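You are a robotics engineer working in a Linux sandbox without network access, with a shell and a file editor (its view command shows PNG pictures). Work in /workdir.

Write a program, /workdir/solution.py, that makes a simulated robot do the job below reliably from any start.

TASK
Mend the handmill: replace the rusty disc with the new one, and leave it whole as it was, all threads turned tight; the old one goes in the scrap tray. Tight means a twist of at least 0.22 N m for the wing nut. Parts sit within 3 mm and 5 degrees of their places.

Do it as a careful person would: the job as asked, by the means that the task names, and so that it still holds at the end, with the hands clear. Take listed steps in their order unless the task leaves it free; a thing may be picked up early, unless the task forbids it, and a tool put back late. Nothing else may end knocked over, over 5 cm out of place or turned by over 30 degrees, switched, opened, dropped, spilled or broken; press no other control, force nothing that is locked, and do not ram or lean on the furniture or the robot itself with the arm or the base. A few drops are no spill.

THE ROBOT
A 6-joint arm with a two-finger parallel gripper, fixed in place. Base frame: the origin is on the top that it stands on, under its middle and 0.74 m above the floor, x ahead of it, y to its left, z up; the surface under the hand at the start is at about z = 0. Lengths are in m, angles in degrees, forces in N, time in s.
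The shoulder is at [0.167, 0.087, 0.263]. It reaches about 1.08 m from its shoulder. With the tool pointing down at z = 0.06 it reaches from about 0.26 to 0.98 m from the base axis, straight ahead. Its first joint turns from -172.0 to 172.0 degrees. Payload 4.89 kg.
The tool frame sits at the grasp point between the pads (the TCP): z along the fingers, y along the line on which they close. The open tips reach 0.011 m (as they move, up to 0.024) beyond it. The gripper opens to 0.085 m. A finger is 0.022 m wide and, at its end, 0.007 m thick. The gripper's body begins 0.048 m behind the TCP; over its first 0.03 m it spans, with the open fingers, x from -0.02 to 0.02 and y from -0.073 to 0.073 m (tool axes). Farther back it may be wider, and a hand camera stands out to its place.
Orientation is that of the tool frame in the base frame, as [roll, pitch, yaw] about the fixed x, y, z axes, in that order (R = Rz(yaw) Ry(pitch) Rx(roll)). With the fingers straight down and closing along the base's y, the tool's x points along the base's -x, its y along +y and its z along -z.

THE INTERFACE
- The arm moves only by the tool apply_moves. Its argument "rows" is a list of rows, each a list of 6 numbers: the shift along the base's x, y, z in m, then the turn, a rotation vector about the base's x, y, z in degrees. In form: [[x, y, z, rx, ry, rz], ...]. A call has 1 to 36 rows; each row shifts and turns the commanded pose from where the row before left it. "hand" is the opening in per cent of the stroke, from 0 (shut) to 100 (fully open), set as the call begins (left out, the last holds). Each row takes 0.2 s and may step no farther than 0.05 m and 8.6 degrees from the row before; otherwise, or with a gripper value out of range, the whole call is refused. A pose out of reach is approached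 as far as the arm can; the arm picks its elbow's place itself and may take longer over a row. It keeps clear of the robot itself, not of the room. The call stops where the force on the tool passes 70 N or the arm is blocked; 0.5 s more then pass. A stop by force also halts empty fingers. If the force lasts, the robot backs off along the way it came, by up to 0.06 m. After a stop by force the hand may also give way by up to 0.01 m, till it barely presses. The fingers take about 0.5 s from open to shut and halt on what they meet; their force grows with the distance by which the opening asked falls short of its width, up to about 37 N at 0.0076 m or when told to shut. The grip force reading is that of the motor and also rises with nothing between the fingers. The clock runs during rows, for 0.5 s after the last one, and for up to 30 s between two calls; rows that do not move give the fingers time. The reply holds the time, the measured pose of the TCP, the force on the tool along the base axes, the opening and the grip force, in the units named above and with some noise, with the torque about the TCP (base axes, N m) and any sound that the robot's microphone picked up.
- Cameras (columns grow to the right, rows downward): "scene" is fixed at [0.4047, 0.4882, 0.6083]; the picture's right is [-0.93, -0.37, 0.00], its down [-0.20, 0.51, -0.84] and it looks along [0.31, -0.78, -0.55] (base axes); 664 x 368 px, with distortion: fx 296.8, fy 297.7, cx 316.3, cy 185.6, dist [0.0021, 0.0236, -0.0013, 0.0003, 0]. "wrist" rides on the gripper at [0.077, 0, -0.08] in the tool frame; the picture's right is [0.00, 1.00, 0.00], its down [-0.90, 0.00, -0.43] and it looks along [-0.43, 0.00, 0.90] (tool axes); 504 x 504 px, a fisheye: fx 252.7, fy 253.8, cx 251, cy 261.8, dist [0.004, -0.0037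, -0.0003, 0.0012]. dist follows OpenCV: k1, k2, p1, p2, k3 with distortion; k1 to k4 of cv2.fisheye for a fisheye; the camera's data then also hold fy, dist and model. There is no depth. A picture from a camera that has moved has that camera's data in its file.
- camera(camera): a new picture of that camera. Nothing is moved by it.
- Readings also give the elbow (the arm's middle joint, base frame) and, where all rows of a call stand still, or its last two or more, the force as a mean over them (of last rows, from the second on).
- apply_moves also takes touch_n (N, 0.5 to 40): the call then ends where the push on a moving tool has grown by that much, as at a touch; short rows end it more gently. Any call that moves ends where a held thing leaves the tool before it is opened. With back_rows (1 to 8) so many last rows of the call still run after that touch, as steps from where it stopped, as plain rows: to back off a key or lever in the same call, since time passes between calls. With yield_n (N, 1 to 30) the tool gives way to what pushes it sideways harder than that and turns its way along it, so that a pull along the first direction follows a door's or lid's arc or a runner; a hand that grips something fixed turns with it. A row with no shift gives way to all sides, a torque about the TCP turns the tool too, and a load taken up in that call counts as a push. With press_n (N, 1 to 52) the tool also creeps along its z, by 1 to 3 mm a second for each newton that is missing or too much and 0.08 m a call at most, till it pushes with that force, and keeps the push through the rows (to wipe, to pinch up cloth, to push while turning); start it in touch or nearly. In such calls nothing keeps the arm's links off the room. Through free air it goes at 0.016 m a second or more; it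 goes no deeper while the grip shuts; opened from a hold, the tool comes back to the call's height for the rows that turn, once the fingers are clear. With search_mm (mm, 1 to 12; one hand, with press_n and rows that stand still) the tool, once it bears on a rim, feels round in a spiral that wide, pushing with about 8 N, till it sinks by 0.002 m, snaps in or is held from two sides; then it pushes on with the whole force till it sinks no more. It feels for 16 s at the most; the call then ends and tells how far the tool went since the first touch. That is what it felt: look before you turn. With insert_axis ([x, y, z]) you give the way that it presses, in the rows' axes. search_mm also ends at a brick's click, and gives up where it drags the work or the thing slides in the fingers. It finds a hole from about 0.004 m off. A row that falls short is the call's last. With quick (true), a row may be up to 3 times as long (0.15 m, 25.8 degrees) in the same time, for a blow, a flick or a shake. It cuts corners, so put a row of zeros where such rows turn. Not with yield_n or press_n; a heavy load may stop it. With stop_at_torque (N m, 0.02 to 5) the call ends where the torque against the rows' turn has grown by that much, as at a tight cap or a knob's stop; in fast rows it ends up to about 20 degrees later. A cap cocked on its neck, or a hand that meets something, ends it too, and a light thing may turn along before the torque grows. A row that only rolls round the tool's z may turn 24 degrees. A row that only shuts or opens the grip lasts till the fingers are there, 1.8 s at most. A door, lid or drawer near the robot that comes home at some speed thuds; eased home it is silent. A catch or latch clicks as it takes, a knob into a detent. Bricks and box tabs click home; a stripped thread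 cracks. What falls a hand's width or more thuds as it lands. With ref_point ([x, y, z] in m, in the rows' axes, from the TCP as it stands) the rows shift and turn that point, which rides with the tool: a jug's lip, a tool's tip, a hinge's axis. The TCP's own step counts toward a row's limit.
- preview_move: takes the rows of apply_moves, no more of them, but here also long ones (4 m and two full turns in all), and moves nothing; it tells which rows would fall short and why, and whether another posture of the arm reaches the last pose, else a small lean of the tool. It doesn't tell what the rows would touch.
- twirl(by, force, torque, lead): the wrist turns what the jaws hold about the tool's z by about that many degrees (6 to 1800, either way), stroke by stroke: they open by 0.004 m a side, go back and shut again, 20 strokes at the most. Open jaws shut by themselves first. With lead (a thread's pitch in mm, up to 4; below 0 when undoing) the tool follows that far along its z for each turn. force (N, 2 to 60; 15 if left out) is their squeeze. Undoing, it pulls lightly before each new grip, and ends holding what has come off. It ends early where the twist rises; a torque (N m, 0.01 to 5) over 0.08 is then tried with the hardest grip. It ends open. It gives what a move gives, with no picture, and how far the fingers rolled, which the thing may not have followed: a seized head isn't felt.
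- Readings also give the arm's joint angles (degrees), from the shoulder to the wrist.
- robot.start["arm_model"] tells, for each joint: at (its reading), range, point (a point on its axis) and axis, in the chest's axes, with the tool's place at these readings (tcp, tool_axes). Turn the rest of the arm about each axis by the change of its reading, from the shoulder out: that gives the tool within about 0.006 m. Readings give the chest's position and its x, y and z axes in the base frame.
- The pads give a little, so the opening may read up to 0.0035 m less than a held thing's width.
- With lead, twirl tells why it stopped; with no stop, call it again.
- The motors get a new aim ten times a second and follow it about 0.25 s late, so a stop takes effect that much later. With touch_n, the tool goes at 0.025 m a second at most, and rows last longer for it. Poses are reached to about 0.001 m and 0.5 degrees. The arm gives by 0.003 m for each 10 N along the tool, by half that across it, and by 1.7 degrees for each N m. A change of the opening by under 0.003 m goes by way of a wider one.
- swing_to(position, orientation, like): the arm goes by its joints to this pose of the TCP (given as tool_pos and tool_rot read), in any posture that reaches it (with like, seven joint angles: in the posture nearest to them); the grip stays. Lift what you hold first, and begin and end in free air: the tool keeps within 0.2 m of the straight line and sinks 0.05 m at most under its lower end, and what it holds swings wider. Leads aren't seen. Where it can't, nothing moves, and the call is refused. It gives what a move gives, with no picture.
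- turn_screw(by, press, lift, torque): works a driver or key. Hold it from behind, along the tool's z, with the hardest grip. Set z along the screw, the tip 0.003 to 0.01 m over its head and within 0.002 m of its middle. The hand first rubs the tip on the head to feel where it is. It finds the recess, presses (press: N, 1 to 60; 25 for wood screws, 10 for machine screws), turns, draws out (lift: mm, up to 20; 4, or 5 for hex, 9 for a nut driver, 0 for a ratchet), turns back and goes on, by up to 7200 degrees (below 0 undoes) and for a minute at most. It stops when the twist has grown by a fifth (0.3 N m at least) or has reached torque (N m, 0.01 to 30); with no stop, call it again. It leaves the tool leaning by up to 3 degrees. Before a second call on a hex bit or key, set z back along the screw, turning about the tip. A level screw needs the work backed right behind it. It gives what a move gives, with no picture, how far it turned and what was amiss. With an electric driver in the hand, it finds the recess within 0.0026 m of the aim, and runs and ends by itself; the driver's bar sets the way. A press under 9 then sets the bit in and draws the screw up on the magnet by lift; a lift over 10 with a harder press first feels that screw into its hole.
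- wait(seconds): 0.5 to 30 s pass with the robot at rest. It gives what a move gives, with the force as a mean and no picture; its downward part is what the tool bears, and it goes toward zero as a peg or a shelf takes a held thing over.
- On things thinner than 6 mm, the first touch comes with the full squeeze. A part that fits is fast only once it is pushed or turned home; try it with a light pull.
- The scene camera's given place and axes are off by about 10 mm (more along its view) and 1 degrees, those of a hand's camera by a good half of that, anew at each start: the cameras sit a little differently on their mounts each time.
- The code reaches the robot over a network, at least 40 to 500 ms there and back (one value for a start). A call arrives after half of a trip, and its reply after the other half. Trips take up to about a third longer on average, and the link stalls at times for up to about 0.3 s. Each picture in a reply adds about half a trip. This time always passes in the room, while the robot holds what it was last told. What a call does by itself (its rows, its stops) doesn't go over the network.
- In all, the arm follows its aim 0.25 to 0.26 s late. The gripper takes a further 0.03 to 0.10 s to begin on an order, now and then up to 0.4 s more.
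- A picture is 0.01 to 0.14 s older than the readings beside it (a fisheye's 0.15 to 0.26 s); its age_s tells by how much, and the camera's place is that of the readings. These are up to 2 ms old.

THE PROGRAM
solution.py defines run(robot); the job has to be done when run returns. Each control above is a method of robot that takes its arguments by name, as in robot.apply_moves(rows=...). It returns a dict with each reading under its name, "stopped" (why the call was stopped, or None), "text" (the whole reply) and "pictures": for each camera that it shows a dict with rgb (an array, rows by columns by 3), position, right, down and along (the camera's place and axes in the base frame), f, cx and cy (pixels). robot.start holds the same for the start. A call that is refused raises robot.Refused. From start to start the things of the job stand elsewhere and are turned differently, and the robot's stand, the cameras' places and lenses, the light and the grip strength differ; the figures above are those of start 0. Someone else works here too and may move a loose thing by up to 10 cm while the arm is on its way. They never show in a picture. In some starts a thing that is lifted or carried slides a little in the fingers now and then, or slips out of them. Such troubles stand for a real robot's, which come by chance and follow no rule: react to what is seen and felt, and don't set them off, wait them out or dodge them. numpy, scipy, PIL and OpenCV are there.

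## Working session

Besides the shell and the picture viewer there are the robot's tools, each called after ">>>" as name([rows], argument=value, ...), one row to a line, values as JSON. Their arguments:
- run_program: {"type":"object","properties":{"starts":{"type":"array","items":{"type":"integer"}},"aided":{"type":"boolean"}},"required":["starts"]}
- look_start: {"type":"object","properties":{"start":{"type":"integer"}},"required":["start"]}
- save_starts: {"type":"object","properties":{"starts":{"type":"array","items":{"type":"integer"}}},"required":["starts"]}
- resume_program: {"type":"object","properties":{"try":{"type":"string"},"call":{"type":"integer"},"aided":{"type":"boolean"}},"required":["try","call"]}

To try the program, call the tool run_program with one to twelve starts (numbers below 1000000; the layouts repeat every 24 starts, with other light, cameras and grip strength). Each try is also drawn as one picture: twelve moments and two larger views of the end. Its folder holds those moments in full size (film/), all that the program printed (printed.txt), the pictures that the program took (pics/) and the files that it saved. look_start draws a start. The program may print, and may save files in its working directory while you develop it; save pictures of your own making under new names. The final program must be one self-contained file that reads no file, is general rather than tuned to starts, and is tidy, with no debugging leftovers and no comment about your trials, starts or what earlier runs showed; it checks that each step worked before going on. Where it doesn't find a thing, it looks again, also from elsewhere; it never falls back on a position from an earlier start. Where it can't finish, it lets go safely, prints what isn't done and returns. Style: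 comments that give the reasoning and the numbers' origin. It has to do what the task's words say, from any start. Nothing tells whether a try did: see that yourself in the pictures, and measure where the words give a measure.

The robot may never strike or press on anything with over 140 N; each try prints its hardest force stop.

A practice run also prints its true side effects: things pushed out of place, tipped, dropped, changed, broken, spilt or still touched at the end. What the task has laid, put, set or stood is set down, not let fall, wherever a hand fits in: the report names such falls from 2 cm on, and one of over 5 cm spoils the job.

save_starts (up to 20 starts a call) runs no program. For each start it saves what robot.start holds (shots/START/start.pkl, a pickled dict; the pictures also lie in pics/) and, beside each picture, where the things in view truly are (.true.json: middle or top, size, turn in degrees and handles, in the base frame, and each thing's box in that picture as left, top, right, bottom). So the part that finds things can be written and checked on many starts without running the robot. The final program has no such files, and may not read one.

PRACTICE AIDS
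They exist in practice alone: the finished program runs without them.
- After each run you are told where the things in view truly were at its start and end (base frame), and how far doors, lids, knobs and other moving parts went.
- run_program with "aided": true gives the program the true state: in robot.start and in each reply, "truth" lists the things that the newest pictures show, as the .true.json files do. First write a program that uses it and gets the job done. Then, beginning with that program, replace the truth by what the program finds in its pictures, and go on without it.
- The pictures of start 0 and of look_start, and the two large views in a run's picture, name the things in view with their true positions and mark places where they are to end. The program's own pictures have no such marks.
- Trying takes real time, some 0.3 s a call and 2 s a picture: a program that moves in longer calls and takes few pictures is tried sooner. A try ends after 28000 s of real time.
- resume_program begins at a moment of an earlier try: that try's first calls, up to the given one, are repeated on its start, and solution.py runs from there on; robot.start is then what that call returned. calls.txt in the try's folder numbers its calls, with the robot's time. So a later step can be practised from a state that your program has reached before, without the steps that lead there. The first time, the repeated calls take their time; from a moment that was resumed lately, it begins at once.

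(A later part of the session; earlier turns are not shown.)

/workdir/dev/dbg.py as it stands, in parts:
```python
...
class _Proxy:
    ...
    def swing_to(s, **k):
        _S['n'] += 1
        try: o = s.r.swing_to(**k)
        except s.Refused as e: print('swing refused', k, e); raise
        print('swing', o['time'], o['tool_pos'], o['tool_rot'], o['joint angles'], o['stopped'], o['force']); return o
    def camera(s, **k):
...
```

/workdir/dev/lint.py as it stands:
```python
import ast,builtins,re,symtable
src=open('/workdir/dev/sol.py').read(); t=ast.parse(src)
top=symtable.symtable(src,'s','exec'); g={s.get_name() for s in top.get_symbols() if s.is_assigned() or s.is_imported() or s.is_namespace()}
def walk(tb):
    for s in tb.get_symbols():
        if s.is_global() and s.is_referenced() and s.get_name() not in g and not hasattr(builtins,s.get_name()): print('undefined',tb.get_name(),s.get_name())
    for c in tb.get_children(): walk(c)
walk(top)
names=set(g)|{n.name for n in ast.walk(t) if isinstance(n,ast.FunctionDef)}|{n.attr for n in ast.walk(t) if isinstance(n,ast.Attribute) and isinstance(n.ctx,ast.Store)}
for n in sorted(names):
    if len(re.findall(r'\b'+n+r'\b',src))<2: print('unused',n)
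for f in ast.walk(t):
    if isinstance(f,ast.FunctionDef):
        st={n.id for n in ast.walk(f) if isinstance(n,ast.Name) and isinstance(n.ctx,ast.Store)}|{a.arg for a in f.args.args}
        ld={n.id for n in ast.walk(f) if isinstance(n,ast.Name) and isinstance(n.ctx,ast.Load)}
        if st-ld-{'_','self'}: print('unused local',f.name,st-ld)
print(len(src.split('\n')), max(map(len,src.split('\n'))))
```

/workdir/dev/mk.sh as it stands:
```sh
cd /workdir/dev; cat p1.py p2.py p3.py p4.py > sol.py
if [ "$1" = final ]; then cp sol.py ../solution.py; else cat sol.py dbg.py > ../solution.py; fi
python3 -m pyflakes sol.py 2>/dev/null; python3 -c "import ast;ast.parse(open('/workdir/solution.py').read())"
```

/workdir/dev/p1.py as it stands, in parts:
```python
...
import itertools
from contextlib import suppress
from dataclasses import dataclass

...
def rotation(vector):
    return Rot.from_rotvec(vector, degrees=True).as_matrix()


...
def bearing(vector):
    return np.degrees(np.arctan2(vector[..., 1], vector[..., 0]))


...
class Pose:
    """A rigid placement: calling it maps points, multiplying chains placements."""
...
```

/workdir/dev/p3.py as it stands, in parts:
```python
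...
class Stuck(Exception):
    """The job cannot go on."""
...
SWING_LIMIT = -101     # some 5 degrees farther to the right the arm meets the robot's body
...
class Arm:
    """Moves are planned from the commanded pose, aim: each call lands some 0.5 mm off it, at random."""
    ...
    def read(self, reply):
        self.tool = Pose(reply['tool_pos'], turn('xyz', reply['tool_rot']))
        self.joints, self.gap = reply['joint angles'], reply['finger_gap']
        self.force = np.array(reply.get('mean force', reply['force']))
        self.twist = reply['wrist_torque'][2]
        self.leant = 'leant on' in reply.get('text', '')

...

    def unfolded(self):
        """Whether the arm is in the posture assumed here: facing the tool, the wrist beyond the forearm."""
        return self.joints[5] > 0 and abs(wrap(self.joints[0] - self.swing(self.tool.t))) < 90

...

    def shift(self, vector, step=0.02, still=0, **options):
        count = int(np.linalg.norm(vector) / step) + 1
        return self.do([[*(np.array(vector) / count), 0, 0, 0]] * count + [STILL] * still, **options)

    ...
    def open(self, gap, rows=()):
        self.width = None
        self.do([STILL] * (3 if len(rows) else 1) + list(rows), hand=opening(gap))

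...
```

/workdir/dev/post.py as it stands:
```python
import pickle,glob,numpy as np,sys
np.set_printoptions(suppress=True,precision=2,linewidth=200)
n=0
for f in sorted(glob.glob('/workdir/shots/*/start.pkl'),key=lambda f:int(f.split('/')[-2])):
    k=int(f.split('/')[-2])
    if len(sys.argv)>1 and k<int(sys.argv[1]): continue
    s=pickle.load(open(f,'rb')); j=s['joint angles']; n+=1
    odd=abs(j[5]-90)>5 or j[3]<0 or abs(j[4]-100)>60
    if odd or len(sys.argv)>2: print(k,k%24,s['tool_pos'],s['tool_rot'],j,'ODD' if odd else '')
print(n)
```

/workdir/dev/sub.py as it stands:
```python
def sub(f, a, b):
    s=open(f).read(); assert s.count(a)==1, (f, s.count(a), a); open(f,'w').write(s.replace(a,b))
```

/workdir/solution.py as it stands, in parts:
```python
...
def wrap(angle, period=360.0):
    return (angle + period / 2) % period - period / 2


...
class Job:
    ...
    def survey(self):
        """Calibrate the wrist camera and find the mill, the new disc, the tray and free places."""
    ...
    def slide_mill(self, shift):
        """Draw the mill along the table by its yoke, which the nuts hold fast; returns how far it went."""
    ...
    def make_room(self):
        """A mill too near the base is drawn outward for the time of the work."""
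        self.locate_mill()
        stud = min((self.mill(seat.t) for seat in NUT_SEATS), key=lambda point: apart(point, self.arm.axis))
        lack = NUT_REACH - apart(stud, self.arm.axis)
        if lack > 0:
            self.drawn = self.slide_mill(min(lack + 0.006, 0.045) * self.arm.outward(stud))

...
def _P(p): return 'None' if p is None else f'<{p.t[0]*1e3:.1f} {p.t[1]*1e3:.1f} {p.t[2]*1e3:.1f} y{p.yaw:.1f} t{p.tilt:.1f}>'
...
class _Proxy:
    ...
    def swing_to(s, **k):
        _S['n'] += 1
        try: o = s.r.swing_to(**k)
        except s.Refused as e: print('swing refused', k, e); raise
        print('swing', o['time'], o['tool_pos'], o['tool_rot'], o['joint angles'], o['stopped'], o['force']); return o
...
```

>>> save_starts(starts=[9003,9027,9051,9075,9099,9014,9038,9062,9086,9110,9022,9046,9070,9094,9118,9008,9032,9056,9080,9104])

```text
shots/9003: start.pkl, pics/000_scene.true.json, pics/000_wrist.true.json
shots/9027: start.pkl, pics/000_scene.true.json, pics/000_wrist.true.json
shots/9051: start.pkl, pics/000_scene.true.json, pics/000_wrist.true.json
shots/9075: start.pkl, pics/000_scene.true.json, pics/000_wrist.true.json
shots/9099: start.pkl, pics/000_scene.true.json, pics/000_wrist.true.json
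shots/9014: start.pkl, pics/000_scene.true.json, pics/000_wrist.true.json
shots/9038: start.pkl, pics/000_scene.true.json, pics/000_wrist.true.json
shots/9062: start.pkl, pics/000_scene.true.json, pics/000_wrist.true.json
shots/9086: start.pkl, pics/000_scene.true.json, pics/000_wrist.true.json
shots/9110: start.pkl, pics/000_scene.true.json, pics/000_wrist.true.json
shots/9022: start.pkl, pics/000_scene.true.json, pics/000_wrist.true.json
shots/9046: start.pkl, pics/000_scene.true.json, pics/000_wrist.true.json
shots/9070: start.pkl, pics/000_scene.true.json, pics/000_wrist.true.json
shots/9094: start.pkl, pics/000_scene.true.json, pics/000_wrist.true.json
shots/9118: start.pkl, pics/000_scene.true.json, pics/000_wrist.true.json
shots/9008: start.pkl, pics/000_scene.true.json, pics/000_wrist.true.json
shots/9032: start.pkl, pics/000_scene.true.json, pics/000_wrist.true.json
shots/9056: start.pkl, pics/000_scene.true.json, pics/000_wrist.true.json
shots/9080: start.pkl, pics/000_scene.true.json, pics/000_wrist.true.json
shots/9104: start.pkl, pics/000_scene.true.json, pics/000_wrist.true.json
```

```bash
cd /workdir; python3 dev/post.py 8000 all
```

```text
8042 2 [0.1179, 0.4613, 0.4008] [180.0, 0.0, -180.0] [66.1, -6.0, 0.0, 102.3, 96.3, 90.0, 66.1] 
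8066 2 [0.3502, 0.1725, 0.2793] [180.0, 0.0, 180.0] [7.3, -21.8, 0.0, 132.1, 110.4, 90.0, 7.4] 
8090 2 [0.3139, 0.4644, 0.3761] [180.0, 0.0, 179.9] [46.6, 3.8, 0.0, 96.3, 100.1, 90.0, 46.7] 
8114 2 [0.2216, 0.4354, 0.2793] [180.0, 0.0, 180.0] [52.8, -1.4, 0.0, 116.5, 115.1, 90.0, 52.9] 
8138 2 [0.1541, 0.4532, 0.3903] [-180.0, 0.0, -180.0] [61.4, -6.1, 0.0, 104.0, 97.8, 90.0, 61.5] 
8162 2 [0.4963, 0.261, 0.4895] [180.0, 0.0, 179.9] [15.7, 0.4, 0.0, 83.3, 83.7, 90.0, 15.8] 
8186 2 [0.2855, 0.2629, 0.3806] [180.0, 0.0, 179.9] [26.7, -23.4, 0.0, 117.9, 94.5, 90.0, 26.8] 
8210 2 [-0.236, 0.5087, 0.3377] [-180.0, 0.0, 179.9] [107.0, 12.7, 0.0, 91.7, 104.5, 90.0, 107.1] 
8234 2 [0.1424, 0.4418, 0.347] [-180.0, 0.0, 180.0] [61.9, -6.7, 0.0, 110.9, 104.2, 90.0, 62.0] 
8258 2 [-0.2408, 0.5063, 0.391] [180.0, 0.0, 179.9] [107.6, 11.5, 0.0, 85.4, 96.8, 90.0, 107.7] 
8282 2 [0.276, 0.3537, 0.3708] [180.0, 0.0, -180.0] [39.6, -12.6, 0.0, 112.1, 99.5, 90.0, 39.7] 
8306 2 [0.2477, 0.3709, 0.3157] [180.0, 0.0, 179.9] [44.4, -10.3, 0.0, 118.7, 108.3, 90.0, 44.4] 
8330 2 [0.1672, 0.535, 0.4094] [-180.0, 0.0, 179.9] [64.3, 5.4, 0.0, 89.7, 95.1, 90.0, 64.4] 
8354 2 [-0.1811, 0.5313, 0.3004] [-180.0, 0.0, 179.9] [101.1, 13.5, 0.0, 96.5, 110.0, 90.0, 101.2] 
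8378 2 [-0.0557, 0.559, 0.3089] [-180.0, 0.0, -180.0] [88.1, 11.5, 0.0, 97.7, 109.2, 90.0, 88.2] 
8402 2 [-0.2324, 0.5104, 0.3555] [-180.0, 0.0, 179.9] [106.6, 12.1, 0.0, 89.8, 101.9, 90.0, 106.7] 
8426 2 [-0.0469, 0.5599, 0.3886] [180.0, 0.0, -180.0] [87.2, 8.9, 0.0, 88.8, 97.7, 90.0, 87.2] 
8450 2 [-0.0851, 0.5552, 0.3473] [180.0, 0.0, 180.0] [91.1, 10.4, 0.0, 93.1, 103.5, 90.0, 91.2] 
8474 2 [0.164, 0.4473, 0.3198] [-180.0, 0.0, -180.0] [59.9, -4.4, 0.0, 113.0, 108.6, 90.0, 60.0] 
8498 2 [0.2536, 0.2968, 0.2793] [180.0, 0.0, 180.0] [34.7, -18.8, 0.0, 130.3, 111.6, 90.0, 34.7] 
8522 2 [-0.0356, 0.5606, 0.3345] [-180.0, 0.0, -180.0] [86.0, 10.2, 0.0, 95.4, 105.5, 90.0, 86.1] 
8546 2 [-0.0201, 0.5615, 0.3114] [-180.0, 0.0, 180.0] [84.4, 10.9, 0.0, 98.0, 108.9, 90.0, 84.5] 
8570 2 [0.3863, 0.2754, 0.4894] [-180.0, 0.0, 179.9] [22.0, -11.0, 0.0, 93.5, 82.5, 90.0, 22.1] 
8594 2 [0.2929, 0.3733, 0.2793] [180.0, 0.0, 179.9] [40.3, -4.6, 0.0, 119.6, 114.9, 90.0, 40.4] 
8618 2 [0.2777, 0.2711, 0.3119] [-180.0, 0.0, 179.9] [28.7, -21.3, 0.0, 126.8, 105.5, 90.0, 28.7] 
8642 2 [-0.1836, 0.438, 0.3087] [180.0, 0.0, -180.0] [103.6, 2.1, 0.0, 108.4, 110.5, 90.0, 103.6] 
8666 2 [0.2466, 0.3024, 0.2794] [180.0, 0.0, 180.0] [36.1, -18.6, 0.0, 130.2, 111.6, 90.0, 36.2] 
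8690 2 [0.2612, 0.2868, 0.3664] [-180.0, 0.0, 179.9] [32.5, -22.6, 0.0, 119.5, 96.9, 90.0, 32.6] 
8714 2 [0.3512, 0.1704, 0.2794] [-180.0, 0.0, 180.0] [6.9, -21.8, 0.0, 132.2, 110.3, 90.0, 7.0] 
8738 2 [0.1583, 0.4366, 0.4096] [-180.0, 0.0, 180.0] [59.9, -8.6, 0.0, 103.3, 94.7, 90.0, 59.9] 
8762 2 [-0.1442, 0.5322, 0.4032] [180.0, 0.0, -180.0] [97.4, 8.6, 0.0, 86.9, 95.6, 90.0, 97.4] 
8786 2 [-0.1901, 0.528, 0.3197] [-180.0, 0.0, 179.9] [102.1, 12.8, 0.0, 94.4, 107.2, 90.0, 102.2] 
8810 2 [0.2509, 0.5011, 0.3048] [180.0, 0.0, 179.9] [54.6, 7.4, 0.0, 103.2, 110.6, 90.0, 54.7] 
8834 2 [0.206, 0.4272, 0.4093] [-180.0, 0.0, 179.9] [53.8, -7.8, 0.0, 102.6, 94.8, 90.0, 53.9] 
8858 2 [-0.0442, 0.56, 0.3768] [180.0, 0.0, -180.0] [86.9, 9.1, 0.0, 90.3, 99.4, 90.0, 87.0] 
8882 2 [0.2881, 0.4735, 0.2796] [-180.0, 0.0, -180.0] [49.5, 7.3, 0.0, 107.3, 114.6, 90.0, 49.5] 
8906 2 [-0.116, 0.3711, 0.3755] [180.0, 0.0, 180.0] [96.3, -13.5, 0.0, 112.1, 98.6, 90.0, 96.4] 
8930 2 [0.2817, 0.2671, 0.372] [180.0, 0.0, 179.9] [27.7, -23.2, 0.0, 119.0, 95.8, 90.0, 27.8] 
8954 2 [-0.0423, 0.5601, 0.3059] [-180.0, 0.0, 180.0] [86.7, 11.4, 0.0, 98.2, 109.6, 90.0, 86.8] 
9003 3 [0.2828, -0.3851, 0.3729] [180.0, 0.0, 180.0] [-77.5, -8.4, 0.0, 108.5, 100.1, 90.0, -77.5] 
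9008 8 [0.4756, -0.1618, 0.363] [180.0, 0.0, -180.0] [-38.8, -7.9, 0.0, 109.6, 101.6, 90.0, -38.8] 
9014 14 [0.1864, -0.4642, 0.3599] [180.0, 0.0, 180.0] [-90.9, -2.8, 0.0, 105.4, 102.6, 90.0, -90.9] 
9022 22 [0.4602, -0.0597, 0.306] [-179.9, 0.0, -179.9] [-27.8, -11.9, 0.0, 121.4, 109.5, 90.1, -27.9] 
9027 3 [0.3658, -0.5112, 0.3047] [-180.0, 0.0, 180.0] [-72.1, 14.9, 0.0, 93.9, 108.9, 90.0, -72.1] 
9032 8 [0.5131, -0.2886, 0.3814] [-180.0, 0.0, -180.0] [-46.9, 4.6, 0.0, 94.6, 99.3, 90.0, -46.8] 
9038 14 [0.3862, -0.2538, 0.4079] [-180.0, 0.0, 180.0] [-56.8, -13.6, 0.0, 107.5, 93.8, 90.0, -56.8] 
9046 22 [0.172, -0.3965, 0.3203] [180.0, 0.0, 180.0] [-93.2, -11.5, 0.0, 118.9, 107.4, 90.0, -93.2] 
9051 3 [0.387, -0.4464, 0.3923] [180.0, 0.0, 180.0] [-67.8, 6.5, 0.0, 90.9, 97.5, 90.0, -67.8] 
9056 8 [0.6063, -0.0665, 0.3172] [-180.0, 0.0, -180.0] [-21.0, 8.5, 0.0, 99.9, 108.5, 90.0, -21.0] 
9062 14 [0.1143, -0.4549, 0.3456] [-180.0, 0.0, 180.0] [-100.2, -5.6, 0.0, 110.1, 104.5, 90.0, -100.2] 
9070 22 [0.2248, -0.4932, 0.3994] [-180.0, 0.0, 180.0] [-86.5, 1.8, 0.0, 95.0, 96.8, 90.0, -86.4] 
9075 3 [0.3532, -0.4471, 0.3032] [-180.0, 0.0, 180.0] [-71.2, 6.9, 0.0, 103.9, 110.9, 90.0, -71.2] 
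9080 8 [0.5493, -0.1872, 0.3217] [-180.0, 0.0, 180.0] [-35.7, 4.8, 0.0, 103.5, 108.3, 90.0, -35.7] 
9086 14 [0.442, -0.3414, 0.3043] [180.0, 0.0, 180.0] [-56.9, 3.9, 0.0, 107.2, 111.0, 90.0, -56.9] 
9094 22 [0.4155, -0.4, 0.319] [180.0, 0.0, 180.0] [-62.9, 6.3, 0.0, 102.2, 108.5, 90.0, -62.9] 
9099 3 [0.5656, -0.0386, 0.3667] [180.0, 0.0, 180.0] [-19.7, 0.7, 0.0, 101.0, 101.7, 90.0, -19.7] 
9104 8 [0.1923, -0.6043, 0.3885] [-180.0, 0.0, -180.0] [-90.1, 15.6, 0.0, 80.5, 96.1, 90.0, -90.1] 
9110 14 [-0.0461, -0.5585, 0.3162] [-180.0, 0.0, 179.9] [-114.4, 10.9, 0.0, 97.3, 108.1, 90.0, -114.3] 
9118 22 [0.1083, -0.575, 0.3456] [-180.0, 0.0, 180.0] [-98.7, 10.9, 0.0, 92.8, 103.7, 90.0, -98.6] 
59
```

```bash
cd /workdir/dev; sh mk.sh; cat >> ../solution.py <<'E'

def _mend(job):
    job.survey(); job.make_room(); job.slide_mill(-job.drawn); print('surveyed', _P(job.mill), _P(job.new.pose), job.arm.joints, job.arm.wary)
Job.mend = _mend
_run2 = run
def run(robot):
    s = robot.start; j = s['joint angles']
    if j[5] > 0:
        a = np.radians(j[0]); o, l = np.array([np.cos(a), np.sin(a)]), np.array([-np.sin(a), np.cos(a)])
        p = np.r_[np.array([0.06, 0]) + 0.321 * o + 0.133 * l, 0.4895]
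        try:
            r = robot.swing_to(position=p.tolist(), orientation=s['tool_rot'], like=[j[0], 4, 0, 79, 263, -90, float(wrap(j[0] - 180))])
            print('flipped', r['joint angles'], r['stopped'])
            s.update({k: v for k, v in r.items() if k != 'pictures'})
        except robot.Refused as e: print('no flip', e)
    _run2(robot)
E
```

```text
(no output)
```

>>> run_program(starts=[6026,8258,8066,9110,9022,9008,7206,7211,5043,5040,5044,5079], aided=true)

```text
start 6026: the program ran to its end; ended at 52 s after 35 calls; force stops 0; side effects: none; picture: runs/058_start6026/film.png
truly, at the start (base frame, m): handmill body middle [0.165, 0.497, 0.07], turned 45.0 degrees; new disc middle [0.042, 0.36, 0.013], turned 9.0 degrees; mill yoke middle [0.172, 0.489, 0.117], turned 45.0 degrees; wing nut middle [0.127, 0.444, 0.14], turned 45.0 degrees; wing nut middle [0.218, 0.534, 0.14], turned 45.0 degrees; rusty disc middle [0.172, 0.489, 0.099], turned 45.0 degrees; scrap tray top [0.335, 0.69, 0.004], turned 18.0 degrees
truly, at the end (base frame, m): handmill body middle [0.165, 0.497, 0.07], turned 45.0 degrees; new disc middle [0.042, 0.36, 0.013], turned 9.0 degrees; mill yoke middle [0.172, 0.489, 0.117], turned 45.0 degrees; wing nut middle [0.127, 0.444, 0.14], turned 45.0 degrees; wing nut middle [0.218, 0.534, 0.14], turned 45.0 degrees; rusty disc middle [0.172, 0.489, 0.099], turned 45.0 degrees; scrap tray top [0.335, 0.69, 0.004], turned 18.0 degrees; scrap tray middle [0.335, 0.69, 0.014], turned 18.0 degrees; mill parts board middle [-0.141, 0.286, 0.005], turned 45.0 degrees; mill leaflet middle [0.122, 0.927, 0.133], turned 38.0 degrees
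swing 7.0 [0.1647, 0.4918, 0.45] [179.8, -0.2, -117.4] [62.4, -0.9, 0.0, 90.3, 89.2, 89.8, -0.2] None [-0.6, 0.3, 1.0]
surveyed <172.4 489.1 0.0 y44.6 t0.0> <44.0 360.0 5.0 y0.0 t0.0> [69.7, 11.4, 0.0, 112.3, 123.8, 89.8, -112.1] 0.0
t 51.8 calls 35

start 8258: the program ran to its end; ended at 62 s after 37 calls; force stops 0; side effects: none; picture: runs/058_start8258/film.png
truly, at the start (base frame, m): handmill body middle [0.166, 0.496, 0.07], turned 45.0 degrees; new disc middle [0.043, 0.36, 0.013], turned 9.0 degrees; mill yoke middle [0.173, 0.489, 0.117], turned 45.0 degrees; wing nut middle [0.127, 0.444, 0.14], turned 45.0 degrees; wing nut middle [0.218, 0.534, 0.14], turned 45.0 degrees; rusty disc middle [0.173, 0.489, 0.099], turned 45.0 degrees; scrap tray top [0.335, 0.69, 0.004], turned 18.0 degrees
truly, at the end (base frame, m): handmill body middle [0.166, 0.496, 0.07], turned 45.0 degrees; new disc middle [0.043, 0.36, 0.013], turned 9.0 degrees; mill yoke middle [0.173, 0.489, 0.117], turned 45.0 degrees; wing nut middle [0.127, 0.444, 0.14], turned 45.0 degrees; wing nut middle [0.218, 0.534, 0.14], turned 45.0 degrees; rusty disc middle [0.173, 0.489, 0.099], turned 45.0 degrees; scrap tray top [0.335, 0.69, 0.004], turned 18.0 degrees; scrap tray middle [0.335, 0.69, 0.014], turned 18.0 degrees; mill parts board middle [-0.141, 0.286, 0.005], turned 45.0 degrees; mill leaflet middle [0.122, 0.927, 0.133], turned 38.0 degrees
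flipped [107.4, 4.1, 0.0, 79.4, 263.6, -90.1, -72.5] None
swing 12.5 [-0.2164, 0.4048, 0.4665] [129.2, 15.9, -93.7] [83.2, -20.1, 0.0, 120.3, 112.4, 38.5, -4.8] the arm was blocked; the commanded pose is now the measured one [0.4, -0.4, 0.0]
surveyed <172.5 489.6 0.0 y44.6 t0.0> <44.0 362.0 5.0 y0.0 t0.0> [69.8, 11.5, 0.0, 112.3, 123.9, 90.1, -112.1] 0.03
t 61.5 calls 36

start 8066: the program ran to its end; ended at 62 s after 36 calls; force stops 0; side effects: none; picture: runs/058_start8066/film.png
truly, at the start (base frame, m): handmill body middle [0.166, 0.496, 0.07], turned 45.0 degrees; new disc middle [0.043, 0.36, 0.013], turned 9.0 degrees; mill yoke middle [0.173, 0.489, 0.117], turned 45.0 degrees; wing nut middle [0.127, 0.444, 0.14], turned 45.0 degrees; wing nut middle [0.218, 0.534, 0.14], turned 45.0 degrees; rusty disc middle [0.173, 0.489, 0.099], turned 45.0 degrees; scrap tray top [0.335, 0.69, 0.004], turned 18.0 degrees
truly, at the end (base frame, m): handmill body middle [0.166, 0.496, 0.07], turned 45.0 degrees; new disc middle [0.043, 0.36, 0.013], turned 9.0 degrees; mill yoke middle [0.173, 0.489, 0.117], turned 45.0 degrees; wing nut middle [0.127, 0.444, 0.14], turned 45.0 degrees; wing nut middle [0.218, 0.534, 0.14], turned 45.0 degrees; rusty disc middle [0.173, 0.489, 0.099], turned 45.0 degrees; scrap tray top [0.335, 0.69, 0.004], turned 18.0 degrees; scrap tray middle [0.335, 0.69, 0.014], turned 18.0 degrees; mill parts board middle [-0.141, 0.286, 0.005], turned 45.0 degrees; mill leaflet middle [0.122, 0.927, 0.133], turned 38.0 degrees
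flipped [6.9, 4.1, 0.0, 79.4, 263.6, -89.8, -173.1] None
swing 12.4 [0.1821, 0.486, 0.4497] [179.8, 0.1, -119.7] [60.3, -1.3, 0.0, 90.8, 89.6, 89.8, 0.0] None [0.4, -0.5, -0.4]
surveyed <172.7 489.7 0.0 y44.6 t0.0> <42.0 362.0 5.0 y0.0 t0.0> [70.1, 11.9, 0.0, 111.9, 123.9, 90.0, -112.4] 0.0
t 61.4 calls 35

start 9110: the program ran to its end; ended at 48 s after 35 calls; force stops 0; side effects: none; picture: runs/058_start9110/film.png
truly, at the start (base frame, m): handmill body middle [0.268, -0.346, 0.07], turned -70.0 degrees; new disc middle [0.427, -0.024, 0.023], turned 69.0 degrees; mill yoke middle [0.258, -0.35, 0.117], turned -70.0 degrees; wing nut middle [0.236, -0.289, 0.14], turned -70.0 degrees; wing nut middle [0.28, -0.41, 0.14], turned -70.0 degrees; rusty disc middle [0.258, -0.35, 0.099], turned -70.0 degrees; scrap tray top [0.212, -0.626, 0.004], turned -73.0 degrees; scrap tray middle [0.212, -0.626, 0.014], turned -73.0 degrees
truly, at the end (base frame, m): handmill body middle [0.268, -0.346, 0.07], turned -70.0 degrees; new disc middle [0.427, -0.024, 0.023], turned 69.0 degrees; mill yoke middle [0.258, -0.35, 0.117], turned -70.0 degrees; wing nut middle [0.236, -0.289, 0.14], turned -70.0 degrees; wing nut middle [0.28, -0.41, 0.14], turned -70.0 degrees; rusty disc middle [0.258, -0.35, 0.099], turned -70.0 degrees; scrap tray top [0.212, -0.626, 0.004], turned -73.0 degrees; scrap tray middle [0.212, -0.626, 0.014], turned -73.0 degrees
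no flip it found no way there; nothing moved
surveyed <258.2 -349.8 0.0 y-69.9 t0.0> <432.0 -14.0 5.0 y0.0 t0.0> [-90.5, -7.8, 0.0, 132.2, 124.5, 90.1, 109.0] 0.0
t 47.3 calls 34

start 9022: the program ran to its end; ended at 59 s after 36 calls; force stops 0; side effects: none; picture: runs/058_start9022/film.png
truly, at the start (base frame, m): handmill body middle [0.327, -0.312, 0.07], turned 165.0 degrees; new disc middle [0.672, -0.25, 0.023], turned -137.0 degrees; mill yoke middle [0.33, -0.302, 0.117], turned 165.0 degrees; wing nut middle [0.392, -0.319, 0.14], turned 165.0 degrees; wing nut middle [0.268, -0.286, 0.14], turned 165.0 degrees; rusty disc middle [0.33, -0.302, 0.099], turned 165.0 degrees; scrap tray top [0.085, -0.289, 0.004], turned 171.0 degrees; mill parts board middle [0.663, -0.213, 0.005], turned -175.0 degrees
truly, at the end (base frame, m): handmill body middle [0.327, -0.312, 0.07], turned 165.0 degrees; new disc middle [0.672, -0.25, 0.023], turned -137.0 degrees; mill yoke middle [0.33, -0.302, 0.117], turned 165.0 degrees; wing nut middle [0.392, -0.319, 0.14], turned 165.0 degrees; wing nut middle [0.268, -0.286, 0.14], turned 165.0 degrees; rusty disc middle [0.33, -0.302, 0.099], turned 165.0 degrees; scrap tray top [0.085, -0.289, 0.004], turned 171.0 degrees; scrap tray middle [0.085, -0.289, 0.014], turned 171.0 degrees; mill leaflet middle [0.083, -0.574, 0.133], turned 178.0 degrees
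flipped [-27.9, 4.3, 0.0, 79.2, 263.4, -90.2, 152.0] None
swing 14.5 [0.3379, -0.306, 0.4498] [179.8, 0.1, 113.5] [-66.8, -13.8, 0.0, 101.5, 87.8, 89.8, -0.3] None [0.2, -0.2, 0.4]
surveyed <329.1 -302.6 0.0 y164.9 t0.0> <678.0 -246.0 5.0 y0.0 t0.0> [-78.8, -7.1, 0.0, 131.7, 124.3, 89.8, 108.7] 0.0
t 59.2 calls 35

start 9008: the program ran to its end; ended at 54 s after 36 calls; force stops 0; side effects: none; picture: runs/058_start9008/film.png
truly, at the start (base frame, m): handmill body middle [0.36, -0.213, 0.07], turned 142.0 degrees; new disc middle [0.772, -0.344, 0.023], turned -100.0 degrees; mill yoke middle [0.366, -0.205, 0.117], turned 142.0 degrees; wing nut middle [0.416, -0.244, 0.14], turned 142.0 degrees; wing nut middle [0.315, -0.165, 0.14], turned 142.0 degrees; rusty disc middle [0.366, -0.205, 0.099], turned 142.0 degrees; scrap tray top [0.072, -0.278, 0.004], turned -170.0 degrees
truly, at the end (base frame, m): handmill body middle [0.36, -0.213, 0.07], turned 142.0 degrees; new disc middle [0.772, -0.344, 0.023], turned -100.0 degrees; mill yoke middle [0.366, -0.205, 0.117], turned 142.0 degrees; wing nut middle [0.416, -0.244, 0.14], turned 142.0 degrees; wing nut middle [0.315, -0.165, 0.14], turned 142.0 degrees; rusty disc middle [0.366, -0.205, 0.099], turned 142.0 degrees; scrap tray top [0.072, -0.278, 0.004], turned -170.0 degrees; scrap tray middle [0.072, -0.278, 0.014], turned -170.0 degrees; mill leaflet middle [0.06, -0.55, 0.133], turned 174.0 degrees
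flipped [-39.0, 4.2, 0.0, 79.3, 263.4, -89.9, 141.0] None
swing 12.7 [0.39, -0.2348, 0.4497] [179.9, 0.3, 125.4] [-54.8, -15.1, 0.0, 102.5, 87.6, 89.9, -0.2] None [-0.3, 1.0, 0.9]
surveyed <365.6 -205.0 0.0 y142.1 t0.0> <780.0 -348.0 5.0 y0.0 t0.0> [-65.0, -14.6, 0.0, 137.4, 122.7, 89.7, 77.9] 0.0
t 54.0 calls 35

start 7206: the program ran to its end; ended at 148 s after 87 calls; force stops 0; side effects: none; picture: runs/058_start7206/film.png
truly, at the start (base frame, m): handmill body middle [0.307, 0.162, 0.07], turned -127.0 degrees; new disc middle [0.37, 0.434, 0.023], turned 79.0 degrees; mill yoke middle [0.299, 0.168, 0.117], turned -127.0 degrees; wing nut middle [0.338, 0.219, 0.14], turned -127.0 degrees; wing nut middle [0.261, 0.116, 0.14], turned -127.0 degrees; rusty disc middle [0.299, 0.168, 0.099], turned -127.0 degrees; scrap tray top [0.283, -0.161, 0.004], turned -99.0 degrees; mill leaflet middle [0.578, -0.105, 0.133], turned -91.0 degrees
truly, at the end (base frame, m): handmill body middle [0.309, 0.163, 0.07], turned -126.0 degrees; new disc middle [0.37, 0.434, 0.023], turned 79.0 degrees; mill yoke middle [0.301, 0.169, 0.117], turned -126.0 degrees; wing nut middle [0.339, 0.221, 0.14], turned -126.0 degrees; wing nut middle [0.263, 0.118, 0.14], turned -126.0 degrees; rusty disc middle [0.3, 0.169, 0.099], turned -126.0 degrees; scrap tray top [0.283, -0.161, 0.004], turned -99.0 degrees; mill leaflet middle [0.578, -0.105, 0.133], turned -91.0 degrees; mill parts board middle [0.229, 0.496, 0.005], turned -97.0 degrees; scrap tray middle [0.283, -0.161, 0.014], turned -99.0 degrees
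flipped [-4.9, 4.1, 0.0, 79.4, 263.5, -89.8, 175.4] None
swing 14.2 [0.4547, 0.2748, 0.45] [-179.8, 0.1, -161.2] [18.7, -4.1, 0.0, 93.4, 89.4, 90.2, -0.1] None [-0.2, 0.1, 0.4]
surveyed <300.6 169.6 0.0 y-126.5 t0.0> <368.0 440.0 5.0 y0.0 t0.0> [8.7, -3.9, 0.0, 128.9, 124.9, 89.8, 54.2] 0.0
t 147.2 calls 86

start 7211: the program ran to its end; ended at 55 s after 36 calls; force stops 0; side effects: none; picture: runs/058_start7211/film.png
truly, at the start (base frame, m): handmill body middle [0.408, 0.211, 0.07], turned 27.0 degrees; new disc middle [0.071, 0.412, 0.023], turned -52.0 degrees; mill yoke middle [0.413, 0.202, 0.117], turned 27.0 degrees; wing nut middle [0.356, 0.173, 0.14], turned 27.0 degrees; wing nut middle [0.47, 0.231, 0.14], turned 27.0 degrees; rusty disc middle [0.413, 0.202, 0.099], turned 27.0 degrees; scrap tray top [0.672, 0.232, 0.004], turned 17.0 degrees
truly, at the end (base frame, m): handmill body middle [0.408, 0.211, 0.07], turned 27.0 degrees; new disc middle [0.071, 0.412, 0.023], turned -52.0 degrees; mill yoke middle [0.413, 0.202, 0.117], turned 27.0 degrees; wing nut middle [0.356, 0.173, 0.14], turned 27.0 degrees; wing nut middle [0.47, 0.231, 0.14], turned 27.0 degrees; rusty disc middle [0.413, 0.202, 0.099], turned 27.0 degrees; scrap tray top [0.672, 0.232, 0.004], turned 17.0 degrees; scrap tray middle [0.672, 0.232, 0.014], turned 17.0 degrees; mill parts board middle [0.082, 0.36, 0.005], turned -9.0 degrees; mill leaflet middle [0.707, 0.517, 0.133], turned -10.0 degrees
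flipped [-22.0, 4.1, 0.0, 79.4, 263.5, -89.9, 157.9] None
swing 14.0 [0.4802, 0.2345, 0.4502] [179.8, -0.1, -167.0] [12.9, -4.0, 0.0, 93.2, 89.2, 89.8, -0.1] None [0.1, -0.1, 0.0]
surveyed <412.6 201.1 0.0 y26.6 t0.0> <60.0 416.0 5.0 y0.0 t0.0> [19.0, -4.4, 0.0, 129.4, 125.4, 89.9, -114.7] 0.0
t 54.6 calls 35

start 5043: the program ran to its end; ended at 67 s after 36 calls; force stops 0; side effects: none; picture: runs/058_start5043/film.png
truly, at the start (base frame, m): handmill body middle [0.275, -0.312, 0.07], turned -92.0 degrees; new disc middle [0.403, -0.05, 0.023], turned -170.0 degrees; mill yoke middle [0.265, -0.312, 0.117], turned -92.0 degrees; wing nut middle [0.268, -0.248, 0.14], turned -92.0 degrees; wing nut middle [0.262, -0.376, 0.14], turned -92.0 degrees; rusty disc middle [0.265, -0.312, 0.099], turned -92.0 degrees; scrap tray top [0.219, -0.594, 0.004], turned -61.0 degrees; mill leaflet middle [0.568, -0.525, 0.133], turned -94.0 degrees
truly, at the end (base frame, m): handmill body middle [0.275, -0.312, 0.07], turned -92.0 degrees; new disc middle [0.403, -0.05, 0.023], turned -170.0 degrees; mill yoke middle [0.265, -0.312, 0.117], turned -92.0 degrees; wing nut middle [0.268, -0.248, 0.14], turned -92.0 degrees; wing nut middle [0.262, -0.376, 0.14], turned -92.0 degrees; rusty disc middle [0.265, -0.312, 0.099], turned -92.0 degrees; scrap tray top [0.219, -0.594, 0.004], turned -61.0 degrees; scrap tray middle [0.219, -0.594, 0.014], turned -61.0 degrees; mill leaflet middle [0.568, -0.525, 0.133], turned -94.0 degrees; mill parts board middle [0.294, -0.02, 0.005], turned -83.0 degrees
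flipped [-46.8, 4.2, 0.0, 79.3, 263.5, -89.9, 133.2] None
swing 12.9 [0.2798, -0.3392, 0.4501] [-179.9, 0.3, 103.8] [-76.4, -15.2, 0.0, 102.5, 87.6, 90.0, -0.2] None [-0.5, -0.7, -0.4]
surveyed <264.4 -311.9 0.0 y-92.5 t0.0> <404.0 -42.0 5.0 y0.0 t0.0> [-87.0, -7.1, 0.0, 131.8, 124.7, 89.8, 80.9] 0.0
t 66.6 calls 35

start 5040: the program ran to its end; ended at 118 s after 89 calls; force stops 0; side effects: none; picture: runs/058_start5040/film.png
truly, at the start (base frame, m): handmill body middle [0.326, -0.073, 0.07], turned -172.0 degrees; new disc middle [0.732, 0.078, 0.023], turned 100.0 degrees; mill yoke middle [0.325, -0.064, 0.117], turned -172.0 degrees; wing nut middle [0.388, -0.054, 0.14], turned -172.0 degrees; wing nut middle [0.261, -0.073, 0.14], turned -172.0 degrees; rusty disc middle [0.325, -0.064, 0.099], turned -172.0 degrees; scrap tray top [0.109, -0.283, 0.004], turned -164.0 degrees
truly, at the end (base frame, m): handmill body middle [0.329, -0.073, 0.07], turned -171.0 degrees; new disc middle [0.732, 0.078, 0.023], turned 100.0 degrees; mill yoke middle [0.327, -0.063, 0.117], turned -171.0 degrees; wing nut middle [0.39, -0.053, 0.14], turned -171.0 degrees; wing nut middle [0.264, -0.073, 0.14], turned -171.0 degrees; rusty disc middle [0.327, -0.063, 0.099], turned -171.0 degrees; scrap tray top [0.109, -0.283, 0.004], turned -164.0 degrees; mill parts board middle [0.669, 0.076, 0.005], turned -113.0 degrees; scrap tray middle [0.109, -0.283, 0.014], turned -164.0 degrees
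flipped [5.4, 4.3, 0.0, 79.2, 263.4, -90.0, -174.6] None
swing 15.6 [0.45, -0.1103, 0.45] [179.9, -0.2, 145.0] [-35.2, -14.8, 0.0, 102.1, 87.2, 89.9, -0.2] None [0.2, -0.3, 0.1]
surveyed <327.5 -63.5 0.0 y-170.9 t0.0> <738.0 82.0 5.0 y0.0 t0.0> [-30.7, -11.6, 0.0, 135.5, 124.0, 89.6, -75.0] 0.0
t 118.2 calls 88

start 5044: the program ran to its end; ended at 71 s after 37 calls; force stops 0; side effects: none; picture: runs/058_start5044/film.png
truly, at the start (base frame, m): handmill body middle [0.406, 0.01, 0.07], turned -43.0 degrees; new disc middle [0.322, 0.319, 0.023], turned 118.0 degrees; mill yoke middle [0.399, 0.003, 0.117], turned -43.0 degrees; wing nut middle [0.352, 0.046, 0.14], turned -43.0 degrees; wing nut middle [0.445, -0.041, 0.14], turned -43.0 degrees; rusty disc middle [0.399, 0.003, 0.099], turned -43.0 degrees; scrap tray top [0.571, -0.211, 0.004], turned -17.0 degrees; mill parts board middle [0.239, 0.266, 0.005], turned -48.0 degrees
truly, at the end (base frame, m): handmill body middle [0.406, 0.01, 0.07], turned -43.0 degrees; new disc middle [0.322, 0.319, 0.023], turned 118.0 degrees; mill yoke middle [0.399, 0.003, 0.117], turned -43.0 degrees; wing nut middle [0.352, 0.046, 0.14], turned -43.0 degrees; wing nut middle [0.445, -0.041, 0.14], turned -43.0 degrees; rusty disc middle [0.399, 0.003, 0.099], turned -43.0 degrees; scrap tray top [0.571, -0.211, 0.004], turned -17.0 degrees; scrap tray middle [0.571, -0.211, 0.014], turned -17.0 degrees; mill leaflet middle [0.823, -0.091, 0.133], turned -43.0 degrees
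flipped [34.6, 4.2, 0.0, 79.3, 263.4, -90.0, -145.3] None
swing 12.1 [0.4135, 0.2919, 0.622] [-113.2, 41.3, -52.1] [-7.6, -35.4, 0.0, 125.4, 147.2, 33.1, -74.7] the arm was blocked; the commanded pose is now the measured one [0.4, -0.4, -1.0]
surveyed <399.1 2.1 0.0 y-43.1 t0.0> <318.0 324.0 5.0 y0.0 t0.0> [-35.2, -9.6, 0.0, 133.7, 124.0, 90.1, 77.6] 0.03
t 70.7 calls 36

start 5079: the program ran to its end; ended at 63 s after 36 calls; force stops 0; side effects: none; picture: runs/058_start5079/film.png
truly, at the start (base frame, m): handmill body middle [0.349, -0.082, 0.07], turned -135.0 degrees; new disc middle [0.566, -0.002, 0.013], turned 45.0 degrees; mill yoke middle [0.342, -0.075, 0.117], turned -135.0 degrees; wing nut middle [0.387, -0.03, 0.14], turned -135.0 degrees; wing nut middle [0.297, -0.121, 0.14], turned -135.0 degrees; rusty disc middle [0.342, -0.075, 0.099], turned -135.0 degrees; scrap tray top [0.21, -0.269, 0.004], turned -155.0 degrees; mill leaflet middle [0.442, -0.358, 0.133], turned -132.0 degrees
truly, at the end (base frame, m): handmill body middle [0.349, -0.082, 0.07], turned -135.0 degrees; new disc middle [0.566, -0.002, 0.013], turned 45.0 degrees; mill yoke middle [0.342, -0.075, 0.117], turned -135.0 degrees; wing nut middle [0.387, -0.03, 0.14], turned -135.0 degrees; wing nut middle [0.297, -0.121, 0.14], turned -135.0 degrees; rusty disc middle [0.342, -0.075, 0.099], turned -135.0 degrees; scrap tray top [0.21, -0.269, 0.004], turned -155.0 degrees; mill leaflet middle [0.442, -0.358, 0.133], turned -132.0 degrees; scrap tray middle [0.21, -0.269, 0.014], turned -155.0 degrees; mill parts board middle [0.633, 0.273, 0.005], turned -150.0 degrees
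flipped [-24.3, 4.2, 0.0, 79.2, 263.5, -90.2, 155.8] None
swing 15.0 [0.4497, -0.1101, 0.4498] [179.8, 0.1, 145.2] [-35.2, -15.0, 0.0, 102.4, 87.5, 89.8, -0.4] None [0.2, 0.3, 0.5]
surveyed <343.0 -74.2 0.0 y-135.0 t0.0> <566.0 -2.0 5.0 y0.0 t0.0> [-25.4, -8.7, 0.0, 133.1, 124.1, 90.0, 7.0] 0.0
t 62.9 calls 35
```

```bash
cd /workdir/dev; python3 - <<'E'
from sub import sub
s=open('p3.py').read()
a=s.index('    def unfolded(self):'); b=s.index('    def shift(self, vector')
s=s[:a]+'''    def posed(self, joints):
        """The tool's pose at some joint angles, by the arm's model."""
        model, pose = self.robot.start['arm_model'], Pose(self.robot.start['chest position'])
        for angle, at, point, axis in zip(joints, model['at'], model['point'], model['axis']):
            spin = rotation((angle - at) * np.array(axis))
            pose = pose * Pose(point - spin @ point, spin)
        return pose * Pose(model['tcp'], np.transpose(model['tool_axes']))

    def unfold(self, point):
        """Flip a wrist that is folded back under the forearm, as the hand cannot get low like that.

        On the way the hand sticks out by 0.39 to the left of the arm, so this is done high over a
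        free point. Short steps keep the elbow over the shoulder; one long swing would throw it back.
        """
        if self.joints[5] > 0:
            return
        folded = np.r_[max(bearing(point[:2] - self.axis) - 25, SWING_LIMIT), 5, 0, 80, self.joints[4:]]
        for joints in np.linspace(folded, np.r_[folded[:4], 85, 90, 0], 4):
            goal = self.posed(joints)
            angles = Rot.from_matrix(goal.R).as_euler('xyz', degrees=True).tolist()
            reply = self.robot.swing_to(position=goal.t.tolist(), orientation=angles, like=joints.tolist())
            self.read(reply)
            self.aim = self.tool
            if reply['stopped']:
                raise Stuck('something is in the way of the arm')

'''+s[b:]
open('p3.py','w').write(s)
sub('p1.py','from contextlib import suppress\n','')
sub('dbg.py',"o['stopped'], o['force']); return o","o['stopped'], o['force'], o['elbow']); return o")
E
cp dbg.py dbg_plain.py; tail -17 ../solution.py > flip_tail.py; head -3 flip_tail.py; sh mk.sh; python3 lint.py; cat >> ../solution.py <<'E'

def _mend(job):
    job.survey(); print('surveyed', _P(job.mill), job.arm.wary)
Job.mend = _mend
_run2 = run
def run(robot):
    s = robot.start; j = s['joint angles']
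    if j[5] > 0:
        arm = Arm(robot); a = np.r_[j[0], 4, 0, 79, 83, 90, j[6]]; b = np.r_[a[:4], 263, -90, wrap(j[0] - 180)]
        a[0] = b[0] = np.clip(j[0], -95, 60)
        try:
            for q in [*np.linspace(a, b, 4), np.r_[j[0], b[1:]]]:
                g = arm.posed(q)
                r = robot.swing_to(position=g.t.tolist(), orientation=Rot.from_matrix(g.R).as_euler('xyz', degrees=True).tolist(), like=q.tolist())
                if r['stopped']: print('harness stopped', r['stopped'])
        except robot.Refused as e: print('no flip', e)
        print('flipped', r['joint angles'], r['time'])
        s.update({k: v for k, v in r.items() if k != 'pictures'})
    _run2(robot)
E
```

```text
        _pk.dump(_PICS, open('pics.pkl', 'wb')); _pk.dump({k: v for k, v in vars(j).items() if isinstance(v, np.ndarray)}, open('maps.pkl', 'wb'))

def _mend(job):
unused __call__
unused __mul__
unused run
1475 109
```

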